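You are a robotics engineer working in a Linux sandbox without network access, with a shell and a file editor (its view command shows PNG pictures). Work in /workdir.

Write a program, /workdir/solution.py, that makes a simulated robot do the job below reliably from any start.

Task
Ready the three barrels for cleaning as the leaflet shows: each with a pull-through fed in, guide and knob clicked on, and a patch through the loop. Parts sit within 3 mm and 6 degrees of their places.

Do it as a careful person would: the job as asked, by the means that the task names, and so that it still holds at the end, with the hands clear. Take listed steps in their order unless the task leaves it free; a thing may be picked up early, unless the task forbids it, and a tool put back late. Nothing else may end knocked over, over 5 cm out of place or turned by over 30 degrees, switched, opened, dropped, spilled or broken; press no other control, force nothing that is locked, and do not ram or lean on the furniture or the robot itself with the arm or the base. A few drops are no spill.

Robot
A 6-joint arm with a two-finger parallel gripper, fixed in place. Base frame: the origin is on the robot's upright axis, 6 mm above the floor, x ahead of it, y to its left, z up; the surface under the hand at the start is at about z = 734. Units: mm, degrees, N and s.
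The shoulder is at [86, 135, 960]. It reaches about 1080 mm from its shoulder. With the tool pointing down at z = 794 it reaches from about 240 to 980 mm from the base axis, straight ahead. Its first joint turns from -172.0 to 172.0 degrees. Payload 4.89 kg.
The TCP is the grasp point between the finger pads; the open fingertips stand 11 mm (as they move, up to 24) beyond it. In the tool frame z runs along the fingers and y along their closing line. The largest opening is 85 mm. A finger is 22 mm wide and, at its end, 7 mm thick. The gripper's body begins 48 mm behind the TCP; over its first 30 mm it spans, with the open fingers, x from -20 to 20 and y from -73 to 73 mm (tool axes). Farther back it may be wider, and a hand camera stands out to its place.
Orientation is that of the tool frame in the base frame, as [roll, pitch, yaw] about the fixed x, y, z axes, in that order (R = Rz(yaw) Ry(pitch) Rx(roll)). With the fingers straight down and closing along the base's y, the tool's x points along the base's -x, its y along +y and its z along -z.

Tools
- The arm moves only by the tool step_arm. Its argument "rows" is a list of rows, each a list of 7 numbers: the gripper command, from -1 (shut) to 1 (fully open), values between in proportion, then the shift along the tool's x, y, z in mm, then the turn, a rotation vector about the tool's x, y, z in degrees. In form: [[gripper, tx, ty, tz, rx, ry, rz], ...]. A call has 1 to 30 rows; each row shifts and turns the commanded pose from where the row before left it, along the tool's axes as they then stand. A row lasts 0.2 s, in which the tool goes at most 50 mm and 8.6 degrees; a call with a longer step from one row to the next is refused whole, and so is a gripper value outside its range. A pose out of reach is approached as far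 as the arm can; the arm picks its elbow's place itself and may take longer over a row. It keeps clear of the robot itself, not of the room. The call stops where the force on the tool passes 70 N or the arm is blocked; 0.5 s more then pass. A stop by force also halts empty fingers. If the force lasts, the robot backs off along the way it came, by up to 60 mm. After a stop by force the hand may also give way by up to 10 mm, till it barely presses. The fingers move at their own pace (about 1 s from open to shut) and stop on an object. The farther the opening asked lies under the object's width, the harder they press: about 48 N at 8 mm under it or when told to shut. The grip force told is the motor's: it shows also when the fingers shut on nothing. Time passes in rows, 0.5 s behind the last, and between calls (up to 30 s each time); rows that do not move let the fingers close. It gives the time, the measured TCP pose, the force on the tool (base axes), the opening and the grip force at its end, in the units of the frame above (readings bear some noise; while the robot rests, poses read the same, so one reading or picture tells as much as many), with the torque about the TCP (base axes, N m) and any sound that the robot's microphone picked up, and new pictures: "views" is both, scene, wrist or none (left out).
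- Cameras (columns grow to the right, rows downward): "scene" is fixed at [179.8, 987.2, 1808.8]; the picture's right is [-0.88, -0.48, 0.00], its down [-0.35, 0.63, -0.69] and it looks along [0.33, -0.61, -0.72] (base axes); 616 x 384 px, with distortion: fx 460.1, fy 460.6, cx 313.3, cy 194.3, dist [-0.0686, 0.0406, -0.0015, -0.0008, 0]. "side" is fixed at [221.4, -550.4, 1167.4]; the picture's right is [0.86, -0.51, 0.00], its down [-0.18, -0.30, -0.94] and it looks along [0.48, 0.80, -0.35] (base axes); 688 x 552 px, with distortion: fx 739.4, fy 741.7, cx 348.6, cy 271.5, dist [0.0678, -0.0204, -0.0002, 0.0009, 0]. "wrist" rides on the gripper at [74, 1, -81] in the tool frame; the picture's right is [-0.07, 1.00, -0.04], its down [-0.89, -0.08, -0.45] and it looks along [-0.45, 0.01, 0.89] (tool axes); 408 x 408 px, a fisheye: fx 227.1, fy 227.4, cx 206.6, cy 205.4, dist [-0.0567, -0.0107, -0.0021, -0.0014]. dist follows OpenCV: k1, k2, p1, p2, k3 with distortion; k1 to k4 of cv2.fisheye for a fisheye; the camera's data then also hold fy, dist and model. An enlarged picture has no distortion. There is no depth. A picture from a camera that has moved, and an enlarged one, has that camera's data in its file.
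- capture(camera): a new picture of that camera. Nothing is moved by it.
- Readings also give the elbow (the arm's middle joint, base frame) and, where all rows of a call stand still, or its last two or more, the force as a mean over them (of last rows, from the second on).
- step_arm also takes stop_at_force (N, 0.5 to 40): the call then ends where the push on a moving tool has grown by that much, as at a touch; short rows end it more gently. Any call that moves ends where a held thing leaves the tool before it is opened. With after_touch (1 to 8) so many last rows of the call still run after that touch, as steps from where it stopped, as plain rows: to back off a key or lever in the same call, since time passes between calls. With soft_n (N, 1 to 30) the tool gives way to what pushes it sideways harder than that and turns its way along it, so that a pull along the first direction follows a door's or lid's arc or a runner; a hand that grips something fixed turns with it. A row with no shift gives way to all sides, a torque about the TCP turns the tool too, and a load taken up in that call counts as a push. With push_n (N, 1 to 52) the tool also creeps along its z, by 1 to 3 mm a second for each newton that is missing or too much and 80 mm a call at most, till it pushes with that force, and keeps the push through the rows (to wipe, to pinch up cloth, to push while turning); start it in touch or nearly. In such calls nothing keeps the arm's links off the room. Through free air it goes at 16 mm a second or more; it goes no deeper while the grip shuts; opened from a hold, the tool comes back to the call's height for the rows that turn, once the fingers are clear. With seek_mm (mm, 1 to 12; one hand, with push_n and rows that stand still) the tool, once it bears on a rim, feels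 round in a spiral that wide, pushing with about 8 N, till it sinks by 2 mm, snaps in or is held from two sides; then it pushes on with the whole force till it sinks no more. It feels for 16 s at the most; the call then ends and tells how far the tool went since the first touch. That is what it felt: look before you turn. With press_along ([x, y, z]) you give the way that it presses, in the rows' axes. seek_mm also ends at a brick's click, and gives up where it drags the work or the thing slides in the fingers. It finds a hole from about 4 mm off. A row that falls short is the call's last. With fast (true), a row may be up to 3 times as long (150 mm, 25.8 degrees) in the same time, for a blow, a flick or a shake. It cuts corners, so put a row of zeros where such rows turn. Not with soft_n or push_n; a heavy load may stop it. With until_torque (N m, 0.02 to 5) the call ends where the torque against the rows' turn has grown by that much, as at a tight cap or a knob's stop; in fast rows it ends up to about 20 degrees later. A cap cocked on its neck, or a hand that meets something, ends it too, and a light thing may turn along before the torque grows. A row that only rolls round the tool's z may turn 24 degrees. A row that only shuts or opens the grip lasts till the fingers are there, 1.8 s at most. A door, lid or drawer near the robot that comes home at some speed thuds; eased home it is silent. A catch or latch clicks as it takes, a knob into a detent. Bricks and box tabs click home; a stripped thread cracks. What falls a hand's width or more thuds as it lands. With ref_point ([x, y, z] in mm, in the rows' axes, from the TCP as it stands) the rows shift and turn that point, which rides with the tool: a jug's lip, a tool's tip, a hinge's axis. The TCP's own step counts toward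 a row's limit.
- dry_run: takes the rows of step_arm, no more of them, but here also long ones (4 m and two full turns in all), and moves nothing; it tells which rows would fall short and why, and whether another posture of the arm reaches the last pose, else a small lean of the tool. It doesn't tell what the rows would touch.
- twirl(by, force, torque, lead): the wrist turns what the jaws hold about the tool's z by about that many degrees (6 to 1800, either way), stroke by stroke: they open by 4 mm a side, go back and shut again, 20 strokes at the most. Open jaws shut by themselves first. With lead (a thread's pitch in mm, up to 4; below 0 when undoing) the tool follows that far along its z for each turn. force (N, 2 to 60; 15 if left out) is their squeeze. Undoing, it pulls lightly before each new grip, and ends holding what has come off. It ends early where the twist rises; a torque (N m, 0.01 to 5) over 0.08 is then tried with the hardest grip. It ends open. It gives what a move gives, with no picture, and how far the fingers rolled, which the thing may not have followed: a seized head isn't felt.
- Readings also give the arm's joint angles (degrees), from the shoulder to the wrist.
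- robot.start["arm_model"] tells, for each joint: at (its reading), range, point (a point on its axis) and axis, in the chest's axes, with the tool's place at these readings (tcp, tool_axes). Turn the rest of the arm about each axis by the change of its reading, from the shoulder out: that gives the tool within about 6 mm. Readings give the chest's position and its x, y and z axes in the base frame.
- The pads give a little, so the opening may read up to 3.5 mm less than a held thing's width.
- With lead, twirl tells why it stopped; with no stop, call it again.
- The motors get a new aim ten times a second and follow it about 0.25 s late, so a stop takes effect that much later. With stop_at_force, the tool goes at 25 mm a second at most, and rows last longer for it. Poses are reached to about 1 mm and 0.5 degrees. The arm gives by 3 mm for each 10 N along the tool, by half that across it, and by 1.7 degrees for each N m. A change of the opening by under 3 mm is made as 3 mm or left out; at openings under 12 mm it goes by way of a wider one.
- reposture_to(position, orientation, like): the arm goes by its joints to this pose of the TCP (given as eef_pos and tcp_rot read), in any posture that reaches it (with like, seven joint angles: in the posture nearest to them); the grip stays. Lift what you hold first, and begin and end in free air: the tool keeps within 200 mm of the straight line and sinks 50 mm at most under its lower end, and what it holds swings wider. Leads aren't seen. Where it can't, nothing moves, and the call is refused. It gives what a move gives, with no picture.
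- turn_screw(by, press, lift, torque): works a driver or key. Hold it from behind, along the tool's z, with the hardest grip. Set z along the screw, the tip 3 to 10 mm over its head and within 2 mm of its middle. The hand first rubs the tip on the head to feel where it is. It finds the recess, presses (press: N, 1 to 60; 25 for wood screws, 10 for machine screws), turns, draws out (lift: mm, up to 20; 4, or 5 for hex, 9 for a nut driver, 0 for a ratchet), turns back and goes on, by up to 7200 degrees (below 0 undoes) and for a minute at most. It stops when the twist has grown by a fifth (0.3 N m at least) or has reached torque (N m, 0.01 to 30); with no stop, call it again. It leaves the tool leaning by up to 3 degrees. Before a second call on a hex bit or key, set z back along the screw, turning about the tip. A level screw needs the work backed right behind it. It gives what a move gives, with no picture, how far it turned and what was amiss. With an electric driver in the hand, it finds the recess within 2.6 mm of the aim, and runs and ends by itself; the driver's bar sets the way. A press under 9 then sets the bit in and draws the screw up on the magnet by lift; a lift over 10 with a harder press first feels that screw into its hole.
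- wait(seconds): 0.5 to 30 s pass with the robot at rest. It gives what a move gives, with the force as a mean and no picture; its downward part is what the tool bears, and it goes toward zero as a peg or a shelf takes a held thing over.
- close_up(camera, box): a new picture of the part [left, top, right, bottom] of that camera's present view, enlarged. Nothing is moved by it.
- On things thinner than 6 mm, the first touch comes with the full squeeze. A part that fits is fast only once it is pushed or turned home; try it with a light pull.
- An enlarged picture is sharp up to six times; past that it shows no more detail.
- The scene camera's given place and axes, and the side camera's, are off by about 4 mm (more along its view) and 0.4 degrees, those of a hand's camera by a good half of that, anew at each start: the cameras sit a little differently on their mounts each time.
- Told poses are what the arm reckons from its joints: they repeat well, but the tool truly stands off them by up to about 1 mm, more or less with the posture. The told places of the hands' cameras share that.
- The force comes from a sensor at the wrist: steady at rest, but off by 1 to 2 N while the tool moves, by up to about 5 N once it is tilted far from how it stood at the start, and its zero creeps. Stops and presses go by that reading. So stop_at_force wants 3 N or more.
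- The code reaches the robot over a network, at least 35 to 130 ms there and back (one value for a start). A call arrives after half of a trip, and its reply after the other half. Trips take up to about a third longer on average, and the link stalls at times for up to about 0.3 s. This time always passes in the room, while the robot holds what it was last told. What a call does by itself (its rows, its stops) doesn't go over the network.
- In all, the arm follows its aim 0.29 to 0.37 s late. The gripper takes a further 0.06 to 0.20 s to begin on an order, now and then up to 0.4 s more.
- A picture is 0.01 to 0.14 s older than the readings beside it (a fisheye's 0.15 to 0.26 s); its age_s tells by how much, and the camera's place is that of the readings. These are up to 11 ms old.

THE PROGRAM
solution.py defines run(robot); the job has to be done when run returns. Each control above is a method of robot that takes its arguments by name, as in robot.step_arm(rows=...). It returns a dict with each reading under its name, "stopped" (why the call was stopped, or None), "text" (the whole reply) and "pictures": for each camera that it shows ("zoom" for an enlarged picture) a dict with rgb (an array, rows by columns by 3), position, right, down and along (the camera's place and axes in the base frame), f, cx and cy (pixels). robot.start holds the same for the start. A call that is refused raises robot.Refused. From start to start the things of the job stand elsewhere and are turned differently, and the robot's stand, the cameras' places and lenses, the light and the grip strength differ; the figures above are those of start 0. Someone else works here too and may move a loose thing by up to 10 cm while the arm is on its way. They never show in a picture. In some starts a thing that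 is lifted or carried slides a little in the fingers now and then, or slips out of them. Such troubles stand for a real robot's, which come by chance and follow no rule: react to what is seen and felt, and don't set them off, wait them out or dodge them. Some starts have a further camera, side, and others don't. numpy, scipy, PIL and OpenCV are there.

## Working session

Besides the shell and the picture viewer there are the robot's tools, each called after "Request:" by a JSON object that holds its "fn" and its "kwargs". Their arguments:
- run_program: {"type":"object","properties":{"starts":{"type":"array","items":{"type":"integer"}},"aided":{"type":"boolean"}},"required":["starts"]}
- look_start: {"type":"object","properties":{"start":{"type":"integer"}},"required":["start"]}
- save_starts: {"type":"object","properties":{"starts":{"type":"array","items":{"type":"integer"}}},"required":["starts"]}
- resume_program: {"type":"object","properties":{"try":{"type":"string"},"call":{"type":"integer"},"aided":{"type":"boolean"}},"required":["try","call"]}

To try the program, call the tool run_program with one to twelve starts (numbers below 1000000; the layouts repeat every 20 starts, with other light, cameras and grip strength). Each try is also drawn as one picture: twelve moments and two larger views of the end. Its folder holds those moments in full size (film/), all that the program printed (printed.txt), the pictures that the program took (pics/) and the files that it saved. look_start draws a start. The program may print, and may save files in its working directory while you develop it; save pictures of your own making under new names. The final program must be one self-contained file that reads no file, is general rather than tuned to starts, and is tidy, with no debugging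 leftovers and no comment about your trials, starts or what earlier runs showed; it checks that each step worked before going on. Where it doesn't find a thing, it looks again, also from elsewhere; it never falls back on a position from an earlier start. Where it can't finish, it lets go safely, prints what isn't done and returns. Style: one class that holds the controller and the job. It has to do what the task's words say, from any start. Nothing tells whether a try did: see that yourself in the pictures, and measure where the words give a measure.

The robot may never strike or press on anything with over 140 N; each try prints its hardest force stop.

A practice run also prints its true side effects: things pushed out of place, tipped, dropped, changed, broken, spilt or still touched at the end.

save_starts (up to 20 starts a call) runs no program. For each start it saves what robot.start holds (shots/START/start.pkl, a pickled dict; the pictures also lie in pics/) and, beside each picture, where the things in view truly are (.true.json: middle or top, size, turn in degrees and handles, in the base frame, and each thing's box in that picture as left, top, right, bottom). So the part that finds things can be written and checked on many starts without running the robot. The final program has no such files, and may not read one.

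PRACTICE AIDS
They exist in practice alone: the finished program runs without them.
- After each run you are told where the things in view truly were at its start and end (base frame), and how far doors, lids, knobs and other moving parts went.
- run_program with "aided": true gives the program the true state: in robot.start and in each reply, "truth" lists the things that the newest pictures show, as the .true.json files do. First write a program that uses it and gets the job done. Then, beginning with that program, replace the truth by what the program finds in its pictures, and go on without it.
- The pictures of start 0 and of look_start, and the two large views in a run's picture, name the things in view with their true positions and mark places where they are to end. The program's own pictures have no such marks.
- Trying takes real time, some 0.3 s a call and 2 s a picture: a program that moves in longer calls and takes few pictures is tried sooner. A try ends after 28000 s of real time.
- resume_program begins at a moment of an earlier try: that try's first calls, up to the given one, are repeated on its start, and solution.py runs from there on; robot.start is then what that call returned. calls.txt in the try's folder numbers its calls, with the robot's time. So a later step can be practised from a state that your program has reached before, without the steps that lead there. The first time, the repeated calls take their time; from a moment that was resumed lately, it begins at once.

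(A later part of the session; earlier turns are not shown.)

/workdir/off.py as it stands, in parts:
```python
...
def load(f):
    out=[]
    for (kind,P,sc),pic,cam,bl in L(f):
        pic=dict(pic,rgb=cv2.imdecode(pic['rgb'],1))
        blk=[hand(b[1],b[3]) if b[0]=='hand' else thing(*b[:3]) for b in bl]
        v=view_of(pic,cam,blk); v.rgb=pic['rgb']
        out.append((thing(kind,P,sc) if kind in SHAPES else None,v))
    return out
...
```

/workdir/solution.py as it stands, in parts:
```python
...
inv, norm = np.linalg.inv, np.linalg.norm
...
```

```bash
cd /workdir && cat > end_062.txt <<'E'
146 841 209 757 -92 897 224 774 895 198 778 890 52 779 842 226 774 841 199 778 835 55 779 786 228 774 785 202 778 781 56 779 783 122 780 846 363 777 838 119 780 902 361 777 892 117 780 791 365 777
147 792 200 767 -98 845 209 782 841 185 786 721 65 788 794 216 782 790 192 786 821 50 788 744 224 782 741 199 786 771 58 788 831 110 788 763 350 785 779 118 788 812 343 785 730 126 788 863 335 785
148 837 244 769 -86 886 265 784 887 241 787 896 108 789 835 261 784 837 236 787 848 105 789 785 258 784 787 234 787 798 101 789 892 168 789 776 382 787 843 164 789 826 385 787 792 161 789 876 389 787
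149 847 223 769 -84 895 244 784 898 220 787 812 80 789 846 240 784 848 216 787 861 85 789 796 234 784 798 210 787 910 91 789 905 149 789 784 357 787 856 144 789 833 362 787 806 139 789 882 367 787
150 834 283 766 -78 878 309 781 883 285 784 910 161 786 831 299 781 836 277 784 864 150 786 783 288 781 789 265 784 816 141 786 898 217 786 757 405 784 851 207 786 805 418 784 804 196 786 852 426 784
151 806 86 759 -87 853 104 774 855 80 778 862 -46 779 806 101 774 807 78 778 813 -50 779 757 99 774 759 76 778 765 -52 779 859 10 779 751 220 777 810 8 779 800 222 777 763 5 779 847 224 777
152 690 241 770 -91 740 257 785 740 232 789 737 102 790 691 257 785 690 233 789 688 103 790 642 258 785 641 234 789 638 103 790 739 161 790 643 381 788 689 161 790 693 380 788 640 162 790 742 379 788
153 766 329 755 -80 815 355 771 820 330 775 741 172 777 763 346 771 767 321 775 794 182 777 711 337 771 715 311 775 845 192 777 834 254 777 687 467 774 781 244 777 739 477 774 729 235 777 792 486 774
154 674 282 766 -82 726 309 783 730 282 787 696 127 789 671 301 783 675 274 787 751 134 789 616 293 783 620 266 787 639 118 789 741 201 789 596 431 787 686 193 789 652 439 787 631 186 789 706 447 787
155 733 250 755 -73 774 278 770 781 256 773 818 135 775 728 265 770 734 243 773 772 121 775 683 251 770 689 229 773 726 106 775 801 189 775 647 366 773 755 176 775 692 380 773 710 162 775 739 393 773
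156 749 249 763 -86 802 270 780 804 244 783 760 98 785 748 267 780 750 241 783 813 102 785 694 263 780 696 237 783 706 94 785 809 166 785 740 400 783 701 159 785 686 397 783 755 163 785 793 403 783
183 792 230 766 -79 837 256 780 842 232 784 866 106 785 789 246 780 793 223 784 819 97 785 742 237 780 747 213 784 771 87 785 856 163 786 718 356 783 807 154 786 765 365 783 760 144 786 813 375 783
E
python chk2.py < end_062.txt
```

```text
python3.13: can't open file '/workdir/chk2.py': [Errno 2] No such file or directory
```

```bash
cd /workdir && ls -la --time-style=full-iso . src src_058_backup | head -90; wc -l solution.py; grep -n "def centre_knob\|def knob_aside\|def nominal" solution.py src/*.py; cat mk.sh; python -c "import solution; print('imports')"; for d in runs/060_start140 runs/061_start138 runs/058*; do echo $d: $(ls $d); done; df -h /workdir
```

```text
.:
total 220
drwxr-xr-x  12 agent agent  4096 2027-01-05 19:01:02.959024960 +0000 .
drwxr-xr-x  22 root  root   4096 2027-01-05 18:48:33.893993192 +0000 ..
drwxr-xr-x   2 agent agent  4096 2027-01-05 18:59:17.546020341 +0000 __pycache__
-rw-r--r--   1 agent agent  3774 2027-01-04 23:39:57.245438865 +0000 base.py
-rw-r--r--   1 agent agent  4249 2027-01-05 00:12:24.307600571 +0000 cal.pkl
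-rw-r--r--   1 agent agent  1297 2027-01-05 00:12:25.611016366 +0000 calib.py
-rw-r--r--   1 agent agent  1560 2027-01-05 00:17:27.687534638 +0000 det.py
-rw-r--r--   1 agent agent  8379 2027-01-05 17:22:39.613669211 +0000 dev.py
-rw-r--r--   1 agent agent  1450 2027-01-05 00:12:44.170793587 +0000 dims.py
-rw-r--r--   1 agent agent  2821 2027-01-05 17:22:39.593996932 +0000 e.py
-rw-r--r--   1 agent agent  1936 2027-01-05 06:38:48.047863666 +0000 e1.py
-rw-r--r--   1 agent agent   387 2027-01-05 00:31:04.321434823 +0000 ed.py
-rw-r--r--   1 agent agent  2377 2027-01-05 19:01:02.962349753 +0000 end_062.txt
-rwxr-xr-x   1 agent agent   195 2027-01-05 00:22:59.048204177 +0000 mk.sh
-rw-r--r--   1 agent agent   765 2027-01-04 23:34:32.918056116 +0000 mont.py
-rw-r--r--   1 agent agent  2245 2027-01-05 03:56:44.591508281 +0000 off.py
drwxr-xr-x   2 agent agent  4096 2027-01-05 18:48:32.801993146 +0000 pics
drwxr-xr-x 200 agent agent  4096 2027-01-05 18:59:17.542020340 +0000 runs
drwxr-xr-x  27 agent agent  4096 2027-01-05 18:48:57.861994203 +0000 shots
-rw-r--r--   1 agent agent 83436 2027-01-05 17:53:32.675900590 +0000 solution.py
drwxr-xr-x   2 agent agent  4096 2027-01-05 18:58:35.302018559 +0000 src
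drwxr-xr-x   2 agent agent  4096 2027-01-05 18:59:21.394020503 +0000 src_046_backup
drwxr-xr-x   2 agent agent  4096 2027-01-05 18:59:21.394020503 +0000 src_051_backup
drwxr-xr-x   2 agent agent  4096 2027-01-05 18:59:21.394020503 +0000 src_058_backup
drwxr-xr-x   3 agent agent  4096 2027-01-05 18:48:32.798178184 +0000 start0
-rw-r--r--   1 agent agent   315 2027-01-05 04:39:18.651601630 +0000 t.py
-rw-r--r--   1 agent agent   289 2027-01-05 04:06:17.876262045 +0000 t1.py
-rw-r--r--   1 agent agent  1298 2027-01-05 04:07:22.319409534 +0000 t2.py
-rw-r--r--   1 agent agent  2054 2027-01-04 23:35:55.538679421 +0000 tools.py
drwxr-xr-x   2 agent agent  4096 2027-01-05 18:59:21.394020503 +0000 v
-rw-r--r--   1 agent agent   118 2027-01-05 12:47:19.369115554 +0000 x.py
-rw-r--r--   1 agent agent   176 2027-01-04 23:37:21.298797590 +0000 x0.npy

src:
total 96
drwxr-xr-x  2 agent agent  4096 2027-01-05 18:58:35.302018559 +0000 .
drwxr-xr-x 12 agent agent  4096 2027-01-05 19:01:02.959024960 +0000 ..
-rw-r--r--  1 agent agent  9171 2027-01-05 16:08:10.904754917 +0000 a_geom.py
-rw-r--r--  1 agent agent  7495 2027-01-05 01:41:04.234667578 +0000 b_vision.py
-rw-r--r--  1 agent agent  8117 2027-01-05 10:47:53.326197574 +0000 c_search.py
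-rw-r--r--  1 agent agent  3466 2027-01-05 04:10:55.906719353 +0000 d_arm.py
-rw-r--r--  1 agent agent 55187 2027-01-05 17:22:39.611853591 +0000 e_job.py

src_058_backup:
total 8
drwxr-xr-x  2 agent agent 4096 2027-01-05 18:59:21.394020503 +0000 .
drwxr-xr-x 12 agent agent 4096 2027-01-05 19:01:02.959024960 +0000 ..
1670 solution.py
solution.py:739:    def nominal(self, kind, lane):
solution.py:1509:    def knob_aside(self, lane):
solution.py:1516:    def centre_knob(self, lane):
src/e_job.py:117:    def nominal(self, kind, lane):
src/e_job.py:887:    def knob_aside(self, lane):
src/e_job.py:894:    def centre_knob(self, lane):
#!/bin/bash
cd /workdir; if [ "$1" = clean ]; then cat src/[a-e]_*.py > solution.py; else cat src/[a-e]_*.py dev.py "$@" > solution.py; fi; python3 -m py_compile solution.py && wc -l solution.py
imports
runs/060_start140:
runs/061_start138:
runs/058_start126:
runs/058_start127:
Filesystem      Size  Used Avail Use% Mounted on
/dev/vda        252G  3.9G   78G   5% /
```

```bash
cd /workdir && cat src/[a-e]_*.py | cmp - solution.py && echo "solution == src" && cp solution.py solution_062_clean.py.txt && md5sum solution.py; ls; ls runs/062_start146; [ -f chk2.py ] || cat > chk2.py <<'E'
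"""stdin lines: start, stand x y z yaw, then 15 x (x y z) in the reply's order"""
import sys,json,numpy as np
K=['b','r','p']*3+['g','k']*3
PL=dict(b=(-17.1,40.95),r=(8.3,45.9),p=(149.5,46.1),g=(86.3,45.9),k=(-150,45.9))
ALL=[]
for l in sys.stdin:
    v=np.array(l.split(),float); n=int(v[0]); c,yaw,P=v[1:4],v[4],v[5:].reshape(15,3)
    T=[t for f in ('wrist','scene') for t in json.load(open('shots/%d/pics/000_%s.true.json'%(n%20,f)))['things'] if t['name']=='cleaning stand']; s=T[0]['size'][0]/347.3
    best=None
    for a in np.radians(yaw+np.linspace(-.5,.5,11)):
        R=np.array([[np.cos(a),-np.sin(a),0],[np.sin(a),np.cos(a),0],[0,0,1]]); Q=(P-c)@R+(0,0,24.5*s)
        lane=np.rint(Q[:,1]/52.9/s); E=Q-s*np.array([(PL[k][0],y*52.9,PL[k][1]) for k,y in zip(K,lane)])
        if best is None or (E**2).sum()<(best**2).sum(): best=E
    ALL.append(best)
    ok=len({(k,y) for k,y in zip(K,lane)})==15 and abs(lane).max()==1
    print(n,'%.3f'%s,ok,*['%s %.1f'%(k,max(np.linalg.norm(e) for e,kk in zip(best,K) if kk==k)) for k in 'bgrkp'],'knobs',*[e.round(1) for e,kk in zip(best,K) if kk=='k'])
A=np.array(ALL)
for k in 'bgrkp':
    E=A[:,[kk==k for kk in K]].reshape(-1,3); print(k,'mean',E.mean(0).round(2),'sd',E.std(0).round(2),'max xy %.1f'%np.linalg.norm(E[:,:2],axis=1).max())
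E
python chk2.py < end_062.txt
```

```text
solution == src
e063bd07e56dd5b63bdd57564673bf5f  solution.py
__pycache__
base.py
cal.pkl
calib.py
det.py
dev.py
dims.py
e.py
e1.py
ed.py
end_062.txt
mk.sh
mont.py
off.py
pics
runs
shots
solution.py
solution_062_clean.py.txt
src
src_046_backup
src_051_backup
src_058_backup
start0
t.py
t1.py
t2.py
tools.py
v
x.py
x0.npy
146 1.034 True b 1.2 g 1.3 r 1.8 k 2.5 p 0.7 knobs [ 1.  -0.6 -2.1] [ 0.9  0.7 -2.1] [ 1.  -1.  -2.1]
147 0.965 True b 1.0 g 1.2 r 1.8 k 2.8 p 0.7 knobs [ 0.4  0.7 -2.6] [ 0.3 -0.9 -2.6] [ 0.9 -0.3 -2.6]
148 0.942 True b 2.0 g 2.1 r 2.7 k 2.5 p 1.6 knobs [-0.9 -0.9 -2.1] [-0.2 -0.6 -2.1] [-0.5 -0.3 -2.1]
149 0.930 True b 1.4 g 1.1 r 2.3 k 2.0 p 1.3 knobs [-0.3  0.3 -1.9] [-0.2  0.4 -1.9] [-0.1  0.4 -1.9]
150 0.913 True b 0.8 g 1.0 r 2.1 k 2.1 p 1.7 knobs [ 1.2 -0.7 -1.5] [-1.2  0.7 -1.5] [ 1.1  0.  -1.5]
151 0.910 True b 1.0 g 1.1 r 1.2 k 1.9 p 1.6 knobs [-0.2  0.2 -1.5] [ 0.4  1.1 -1.5] [ 0.8  0.  -1.5]
152 0.927 True b 1.2 g 1.5 r 1.5 k 2.0 p 0.8 knobs [-0.2 -0.1 -1.8] [ 0.   0.8 -1.8] [ 0.3  0.8 -1.8]
153 1.002 True b 0.9 g 1.0 r 1.5 k 2.7 p 1.1 knobs [ 0.3  0.2 -2.4] [-0.1  0.2 -2.4] [ 0.6  0.9 -2.4]
154 1.057 True b 1.6 g 2.1 r 1.9 k 2.1 p 1.7 knobs [ 0.1 -0.6 -1.6] [-0.   0.1 -1.6] [-0.4 -1.2 -1.6]
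155 0.904 True b 0.8 g 1.1 r 1.8 k 2.1 p 1.0 knobs [-0.4 -0.7 -1.3] [-0.7 -1.4 -1.3] [ 0.5 -0.5 -1.3]
156 1.011 True b 0.9 g 1.1 r 2.0 k 2.0 p 1.0 knobs [ 0.3  1.  -1.6] [-0.3  0.4 -1.6] [ 0.9  0.6 -1.6]
183 0.919 True b 1.7 g 1.8 r 2.0 k 2.8 p 1.9 knobs [-0.3  0.7 -2.7] [ 0.1 -0.  -2.7] [-0.3  0.4 -2.7]
b mean [-0.36  0.11 -0.28] sd [0.62 0.55 0.41] max xy 2.0
g mean [-0.63  0.09  0.39] sd [0.68 0.58 0.26] max xy 2.1
r mean [ 0.02  0.06 -1.45] sd [0.64 0.63 0.44] max xy 1.7
k mean [ 0.14  0.02 -1.95] sd [0.58 0.68 0.44] max xy 1.6
p mean [-0.48  0.01  0.03] sd [0.64 0.55 0.36] max xy 1.7
```

```bash
cd /workdir && sed -n 640,1060p src/e_job.py
```

```text
        spots.sort(key=lambda spot: norm(spot[:3, 3] - SHOULDER))
        return max(spots, key=lambda spot: clearance(self.things(), spot[None, :3, 3], 18 if kind == ROD else 32)[0])

    def open_place(self, part):
        """Where a part is easy to grip: a long one on its own rack, a short one on the barrels', standing or lying."""
        if part.kind == 'barrel':
            return self.vacant('barrel', 0)
        if part.kind == ROD:
            place = self.vacant(ROD, 0)
        else:
            spot, standing = self.vacant('barrel', -20, 25), abs(part.pose[2, 0]) > 0.7
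            height = self.table + RACK_TOP + (part.shape.high[0 if standing else 1] - 1) * self.scale
            place = pose((*spot[:2, 3], height), UPRIGHT if standing else axes_along(spot[:3, 0] * (1, 1, 0)))
        return place if place[:3, 0] @ part.pose[:3, 0] > 0 else place @ pose(axes=turn(Z * 180))

    def lay_open(self, part):
        """Move a part into the open, by any grasp that there is room for."""
        place = self.open_place(part)
        grasp = self.plan_grasp(part, place, anyhow=part.kind != 'barrel')
        if not grasp and part.kind == 'barrel':
            return self.right_barrel(part)
        if not grasp:
            raise Mishap(f'the {part.kind} lies where it cannot be gripped')
        self.pick(part, grasp)
        self.held.rank = -1
        self.set_down(place)

    def right_barrel(self, barrel):
        """Rest a barrel aslant in the nearest pocket, where it lies on its side and one grip cannot turn it up."""
        lane, roll = self.lanes()[-1], abs(roll_of(barrel.pose))
        in_pocket = norm(barrel.pose[:3, 3] - self.goal('barrel', lane)[:3, 3]) < 15
        for (lean, offset, height), side in product(CRADLES, (1, -1)):
            block, fork = self.on_stand(POCKET_X, lane - side * offset, height), self.on_stand(FORK_X, lane, 44.2)
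            rest = rolled(pose(block, axes_along(block - fork)), side * lean)
            rest = rest @ pose(X * (PARTS['barrel'].place[0, 3] - POCKET_X) * self.scale)
            grasp = self.plan_grasp(barrel, rest) if lean < roll + (-8 if in_pocket else 50) else None
            if grasp:
                self.pick(barrel, grasp)
                self.check_lane(lane, POCKET_X, self.aim(rest)[:3, :3])
                if not self.lower(rest, 16):
                    break
                return self.loose.append(changed(self.release(), rank=-1))
        raise Mishap('the barrel cannot be turned up')

    def fetch(self, kind, goal):
        """Pick up a part of that kind in such a way that it can be put at the goal.

        One that lies awkwardly is laid better first; so is any, every other time, once a step has failed twice.
        """
        detour = self.tries[self.step] in range(3, MOST_TRIES, 2)
        for _ in range(5):
            part = self.find(kind)
            if kind == 'patch' and part.pose[2, 0] < 0:
                part.pose = part.pose @ pose(axes=turn(Z * 180))
            grasp = self.plan_grasp(part, goal)
            awkward = not grasp or grasp.bite < min(3.5, grasp.width - 2) or (detour and self.astray(part))
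            detour = False
            try:
                if not awkward:
                    return self.pick(part, grasp)
                self.lay_open(part)
            except Mishap:
                if not self.held:
                    self.loose.append(changed(part, rank=max(part.rank, 0) + 1))
                raise
        raise Mishap(f'the {kind} does not come to lie so that it can be gripped')

    def line_up(self, goal, offset):
        """Bring the held part to stand so far along its axis from the goal, and give the tool pose for the goal."""
        way = goal[:3, 0] * offset
        self.travel(shifted(self.aim(goal), way))
        self.check_held()
        if self.move(shifted(self.aim(goal), way + 4 * unit(way)), step=8, rest=2, touch=6):
            raise Mishap(f'the {self.held.kind} met something on the way down')
        self.check_held()
        tool = self.aim(goal)
        self.settle(shifted(tool, way))
        return tool

    # ------------------------------------------------------------ the leaflet's steps

    def seat_barrel(self, lane):
        self.check_lane(lane, POCKET_X, self.aim(self.goal('barrel', lane))[:3, :3])
        if not self.lower(self.goal('barrel', lane), 18):
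            raise Mishap('the barrel does not go into its pocket')

    def click_guide(self, lane):
        for force, beyond in ((6, 1.5), (12, 3), (20, 4)):
            self.check_lane(lane, 80, self.aim(self.goal('guide', lane))[:3, :3])
            goal = self.goal('guide', lane)
            tool, inward = self.line_up(goal, 15), -goal[:3, 0]
            self.move(shifted(tool, inward * beyond), step=1.5, rest=2, touch=force)
            if self.snapped or self.move(shifted(tool, -inward * 18), step=2, touch=4):
                return self.move(tool, step=1.5)
        raise Mishap('the guide does not click on')

    def first_stroke(self, lane):
        """Where a pull-through is when it has gone in so far that the fingers come to the guide."""
        return self.bore(lane, FUNNEL_X - PARTS[ROD].grips[0]) @ pose(X * 15)

    def start_rod(self, lane):
        self.check_lane(lane, 90, self.aim(self.first_stroke(lane))[:3, :3])
        tool = self.line_up(self.first_stroke(lane), (PARTS[ROD].grips[0] - TIP_X) * self.scale - 11)
        if self.held.slid:
            raise Mishap('the pull-through has slid in the fingers')
        start = self.tool
        if self.move(tool, step=5, touch=3.5) and norm((self.tool - tool)[:3, 3]) > 25:
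            self.move(start, step=10)
            raise Mishap('the pull-through does not go into the bore')
        self.follow_stand(lane, 75)

    def feed_rod(self, lane):
        """Push the pull-through home by the end of its loop, so that it finds its own way through the bore.

        It sags while it stands far out, so the fingers rise at first. Where it binds, they back off to free it.
        """
        def pusher(along):
            sag = 0.22 * max(along / self.scale - 115, 0)
            behind = pose((END_X * self.scale + 11 + along, 0, fingertip(0) - 7 - sag), turn(Z * 180) @ DOWN)
            return about_axis(self.goal(ROD, lane), behind)

        along = self.error_of(ROD, lane)[0, 3] + 8
        if along < 20:
            return self.centre_loop(lane, 0)
        self.check_lane(lane, CUP_X - 20, pusher(0)[:3, :3], 0)
        self.travel(pusher(along))
        self.descend(pusher(along))
        for _ in range(9):
            before = self.stand.pose
            bound = self.move(pusher(max(along - 30, 0)), step=4, rest=1, touch=3.5)
            if not self.follow_stand(lane, CUP_X - 40):
                break
            along = (inv(self.tool) @ pusher(0))[0, 3]
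            self.placed[ROD, lane].pose = self.goal(ROD, lane) @ pose(X * along)
            if along < 4:
                break
            if bound or norm((self.stand.pose - before)[:3, 3]) > 3:
                self.move(self.tool @ pose(-X * 4))
        self.move(self.tool @ pose(-X * 4), self.tool @ pose((-4, 0, -30)), step=10)
        if along >= 4:
            raise Mishap('the pull-through sticks in the bore')
        self.centre_loop(lane, 0)

    def lose_rod(self, lane):
        """Have a pull-through that is not where it should be pushed in anew, from as far out as it can be."""
        self.placed[ROD, lane].pose = self.first_stroke(lane)
        raise Mishap('the loop is not over the cup')

    def centre_loop(self, lane, offset):
        """Take the pull-through by its crimp, and shift and roll it till its loop lies open over the cup.

        As far as the guide covers the crimp, the fingers take the loop instead.
        """
        crimp = pose((LOOP_X * self.scale - 11, 0, 18), DOWN)
        nearest = (FUNNEL_X - PARTS[ROD].place[0, 3] - LOOP_X) * self.scale + 22.8
        self.check_lane(lane, CUP_X - 10, about_axis(self.goal(ROD, lane), crimp)[:3, :3], ROD_OPENING)
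        goal = self.goal(ROD, lane)
        towards_robot = 38 * np.sign((goal[:3, 3] - SHOULDER) @ goal[:3, 1])
        for attempt in range(8):
            if not (self.see_loop(lane, (-3, 1, 5)) or self.see_loop(lane, range(-27, 20, 4))):
                self.lose_rod(lane)
            error = self.error_of(ROD, lane)
            roll = (roll_of(error) + 90) % 180 - 90
            if abs(error[0, 3] - offset) < 0.85 + 0.15 * attempt and abs(roll) < 35:
                return
            upright = inv(goal) @ about_axis(goal, crimp)
            covered = max(nearest - error[0, 3], 0)
            leans = (towards_robot, 0) if roll * towards_robot > 0 else (0, towards_robot)
            leans = leans if abs(roll) >= 35 and covered < 3 else (0, 0)
            here, there = (rolled(goal @ pose(X * (x + covered)), lean) @ upright
                           for x, lean in zip((error[0, 3], offset), leans))
            self.opening = opening = ROD_OPENING + min(covered, 14)
            if attempt == 0:
                self.descend(goal @ pose(X * (error[0, 3] + covered)) @ upright)
            self.settle(here)
            self.set_fingers(0)
            self.settle(there)
            self.set_fingers(opening)
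            self.placed[ROD, lane].pose = goal @ pose(X * offset)
            self.move(goal @ pose(X * offset) @ upright, rest=2)
        raise Mishap('the loop does not stay over the cup')

    def hang_knob(self, lane):
        """Push the knob over the tip, weaving so that the tip meets the middle of the hole on the way.

        The pull-through gives way to the push, so the knob is then canted to draw it out again.
        """
        self.check_lane(lane, MUZZLE_X, self.aim(self.goal('knob', lane))[:3, :3])
        if not self.see_tip(lane):
            self.lose_rod(lane)
        along, aside, _ = self.error_of(ROD, lane)[:3, 3]
        goal = self.goal('knob', lane) @ pose(Y * aside)
        grip = inv(goal) @ self.line_up(goal, -19)
        self.move(*(goal @ pose(X * along + point) @ grip for point in WEAVE), step=1, touch=4)
        for cant, height in ((7.5, -0.3), (9, 0.3), (10, 0)):
            self.move(goal @ pose((10 * self.scale, 0, height)) @ grip, step=1.5, rest=2, touch=4)
            canted = swung(shifted(grip, Z * 0.7), -Y * cant, X * 9) if not self.snapped else grip
            self.move(*(goal @ pose(X * x) @ canted for x in (9 * self.scale, -2)), step=1.5, rest=3)
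            if self.see_neck(lane) > FINGER_ROOM - 2 and self.tip_depth(lane, self.carried(self.tool)) > KNOB_DEPTH - 4:
                return
            if cant == 9:
                self.move(goal @ pose(X * -19) @ grip, step=3, rest=2)
                if self.see_tip(lane):
                    raise Mishap('the tip does not go into the knob')

    def tip_depth(self, lane, knob):
        return (inv(self.placed[ROD, lane].pose) @ knob.pose)[0, 3] / self.scale + KNOB_HALF - TIP_X

    def see_knob(self, lane):
        """Measure a hanging knob, and give how deep the tip sits in it."""
        knob = changed(self.placed['knob', lane], pose=self.placed[ROD, lane].pose @ pose(X * (TIP_X - 4) * self.scale))
        drooping = changed(knob, pose=knob.pose @ pose((-4, 0, -3), turn(Y * -14)))
        knob = best_fit([knob, drooping], [self.look(points_of(knob), 12)], (2, 0.5, 0.5), (0, 4, 2))
        if knob.match < FAIR_MATCH:
            self.give_up_place('knob', lane)
        self.placed['knob', lane] = knob
        return self.tip_depth(lane, knob)

    def click_knob(self, lane):
        """Pinch the knob home: one fingertip bears on the rod behind its tip, the other is behind the knob."""
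        side = np.sign((SHOULDER - self.stand.pose[:3, 3]) @ self.stand.pose[:3, 1])
        axes = turn(Y * -5) @ turn(Z * 90 * side) @ DOWN
        for force in (3, 3, 4.5, 4.5, 6, None):
            over = about_axis(self.goal('knob', lane), pose(Z * 24, axes))
            self.check_lane(lane, MUZZLE_X - 10, over[:3, :3], 55)
            neck, depth = self.see_neck(lane), self.see_knob(lane)
            if self.snapped or (force is None and depth > KNOB_DEPTH - 0.7):
                self.centre_loop(lane, 0)
                return self.centre_knob(lane)
            if neck < FINGER_ROOM:
                self.centre_loop(lane, -2)
            elif force:
                gap = min((neck - 7) / 2, 1.5)
                opening = (NECK_X - TIP_X - depth + 2 * KNOB_HALF) * self.scale + gap + 2
                edge = pose((0, side * opening / 2, fingertip(opening)))
                on_rod = pose((NECK_X * self.scale + gap, 0, 1.5), axes)
                tool = about_axis(self.placed[ROD, lane].pose, on_rod @ inv(edge))
                self.set_fingers(opening)
                self.descend(tool @ pose(-Z * 3))
                if not self.press(force, 9):
                    raise Mishap('the finger does not find the pull-through')
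                self.set_fingers(2 * KNOB_HALF * self.scale + 1.5)
                self.move(self.tool @ pose(-Z * 1.5))
                self.set_fingers(self.width + 4)
                self.move(self.tool @ pose(-Z * 30), step=8)
        raise Mishap('the knob does not click on')

    def knob_aside(self, lane):
        """How far a clicked-on knob is seen to the side of its lane's middle."""
        place = self.nominal('knob', lane)
        knob = changed(self.placed['knob', lane], pose=place)
        knob = fitted(knob, [self.look(points_of(knob), 12)], (1.5, 1.5, 0.5), 0, 0, 0.02)
        return (inv(place) @ knob.pose)[1, 3] if knob.match > FAIR_MATCH else 0

    def centre_knob(self, lane):
        """Take up the sideways play of barrel and pull-through by narrowing the fingers about the knob."""
        width = PARTS['knob'].width * self.scale
        astride = pose(Z * (fingertip(width) - 6), DOWN)
        for allowed in (0.8, 1.1):
            self.check_lane(lane, MUZZLE_X, about_axis(self.nominal('knob', lane), astride)[:3, :3], width + 10)
            if abs(self.knob_aside(lane)) < allowed:
                return
            self.descend(about_axis(self.nominal('knob', lane), astride))
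            self.set_fingers(width + 0.5)
            self.set_fingers(width + 10)
            self.move(self.tool @ pose(-Z * 30), step=15)

    def insert_patch(self, lane):
        self.check_lane(lane, CUP_X - 20, self.aim(self.goal('patch', lane))[:3, :3])
        if not self.lower(self.goal('patch', lane), 36, 2 * NUDGES[:, ::-1]):
            raise Mishap('the patch does not go through the loop into the cup')

    def reopen(self, kind, lane):
        """Count a step as not done, along with those that follow it in its lane."""
        kinds = list(PARTS)
        self.done -= {(later, lane) for later in kinds[kinds.index(kind):]}

    def give_up_place(self, kind, lane):
        self.loose.append(changed(self.placed.pop((kind, lane)), sight=Z, rank=-1, bad_spots=()))
        raise Mishap(f'the {kind} is not at its place')

    def confirm(self, kind, lane):
        """See from two sides that a part sits at its place."""
        part = self.inspect(changed(self.placed[kind, lane], pose=self.goal(kind, lane), sight=Z), FAIR_MATCH)
        if part:
            self.placed[kind, lane] = part
        error = self.error_of(kind, lane)
        askew = norm(turn_vector(error[:3, :3])) if kind == 'barrel' else angle(error[:3, 0], X)
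        if not part or norm(error[:3, 3]) > 3 or askew > 6:
            if part and self.snapped and norm(error[:3, 3]) < 12:
                raise Mishap(f'the {kind} is on, but off its place')
            self.give_up_place(kind, lane)

    def review(self):
        """Look over the stand, and reopen each step whose part no longer shows at its place."""
        inward = heading_of(SHOULDER - self.stand.pose[:3, 3])
        self.check_lane(0, POCKET_X, turn(Z * inward) @ DOWN, 85)
        views = []
        for point in (self.on_stand(x, 0, 40) for x in (115, 0, -110)):
            self.face(point, inward, 24, 230)
            views.append(self.look(point, 85))
        for kind, lane in sorted(self.done):
            part = self.placed[kind, lane]
            seen = fitted(part, showing(views, part), (1.5, 1, 0.5), PARTS[kind].doubt[1])
            if seen.match < GOOD_MATCH or norm((seen.pose - part.pose)[:3, 3]) > 2.5:
                self.reopen(kind, lane)
        self.shaken = False

    # ------------------------------------------------------------ the whole

    def get_bearings(self):
        self.stand, self.loose, told = None, [], self.mount
        views = self.find_stand()
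        self.calibrate()
        views = [changed(view, camera=view.camera @ inv(told) @ self.mount) for view in views]
        self.take_stock(PARTS, views)
        self.first_views, self.laid_out = views, list(self.loose)

    def clear_feed_line(self, lane):
        """Move any patch that stands in a pull-through's way to where the barrels have lain."""
        for patch in [part for part in self.loose if part.kind == 'patch']:
            x, y, z = apply(inv(frame_of(self.stand)), patch.pose[:3, 3])
            if 160 < x < 440 and abs(y - lane) < (38 if x < 215 else 26) and z > 20:
                self.loose = [part for part in self.loose if part is not patch]
                if patch := self.inspect(patch):
                    self.lay_open(patch)

    def install(self, kind, lane):
        """Fetch a part, put it in its lane and finish it there."""
        put, finish = {'barrel': (self.seat_barrel, None), 'guide': (self.click_guide, None),
                       ROD: (self.start_rod, self.feed_rod), 'knob': (self.hang_knob, self.click_knob),
                       'patch': (self.insert_patch, None)}[kind]
        self.step = kind, lane
        if self.step not in self.placed:
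            if kind == ROD:
                self.clear_feed_line(lane)
            if kind == 'patch' or (kind == 'knob' and self.error_of(ROD, lane)[0, 3] > 2):
                self.feed_rod(lane)
            if kind == 'patch':
                self.centre_knob(lane)
            self.fetch(kind, self.first_stroke(lane) if kind == ROD else self.goal(kind, lane))
            self.clicked.discard(self.step)
            put(lane)
            self.placed[kind, lane] = self.release()
        if finish:
            finish(lane)
        if kind != ROD:
            self.confirm(kind, lane)
        self.done.add((kind, lane))

    def free_hand(self):
        """Put a held part aside, or note that it has fallen; let go of anything else."""
        self.move(rest=3)
        if self.held and self.gripping:
            self.set_down(self.open_place(self.held) if self.astray(self.held) else self.held.pose)
        elif self.held:
            fallen = self.carried(self.tool)
            fallen.pose[2, 3] = self.held.pose[2, 3]
            self.loose.append(changed(fallen, sight=Z, rank=-1, bad_spots=()))
            self.shaken |= self.over_stand(points_of(fallen), 20)
            self.held = None
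        elif self.gripping:
            self.set_fingers(min(self.width + 12, 85))

    def attempt(self, action, *arguments):
        """Do something, starting with a free hand. Tells whether it got done."""
        try:
            if self.held or self.gripping:
                self.free_hand()
            action(*arguments)
            return True
        except (Mishap, self.robot.Refused) as mishap:
            self.report(mishap)
            return False

    def report(self, mishap):
        print(f'Mishap: {mishap}.')

    def withdraw(self):
        self.travel(within_reach(shifted(self.lifted(self.tool), Z * 100), self.tool[:3, 3]), 85)

    def next_step(self):
        """The first open step in the leaflet's order. A failing lane lets the others go first, then drops out."""
        steps = [step for step in product(PARTS, self.lanes()) if step not in self.done]
        hopeless = {lane for kind, lane in steps if self.tries[kind, lane] >= MOST_TRIES}
        return min((step for step in steps if step[1] not in hopeless), default=None,
                   key=lambda step: (list(PARTS).index(step[0]), self.tries[step] // 5))

    def assemble(self):
        while step := self.next_step():
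            self.tries[step] += 1
            if not self.attempt(self.install, *step):
                self.attempt(self.free_hand)
            if self.shaken or self.tries[step] % 4 == 0 or not self.next_step():
                self.attempt(self.review)

    def run(self):
        if any(self.attempt(self.get_bearings) for _ in range(3)):
            self.assemble()
        if not any(self.attempt(self.withdraw) for _ in range(3)):
            print('Not done: the hand is not clear.')
        for kind in PARTS:
            missing = sum((kind, lane) not in self.done for lane in LANES)
            if missing:
                print(f'Not done: {kind} in {missing} of the {len(LANES)} lanes.')


def run(robot):
    Job(robot).run()
```

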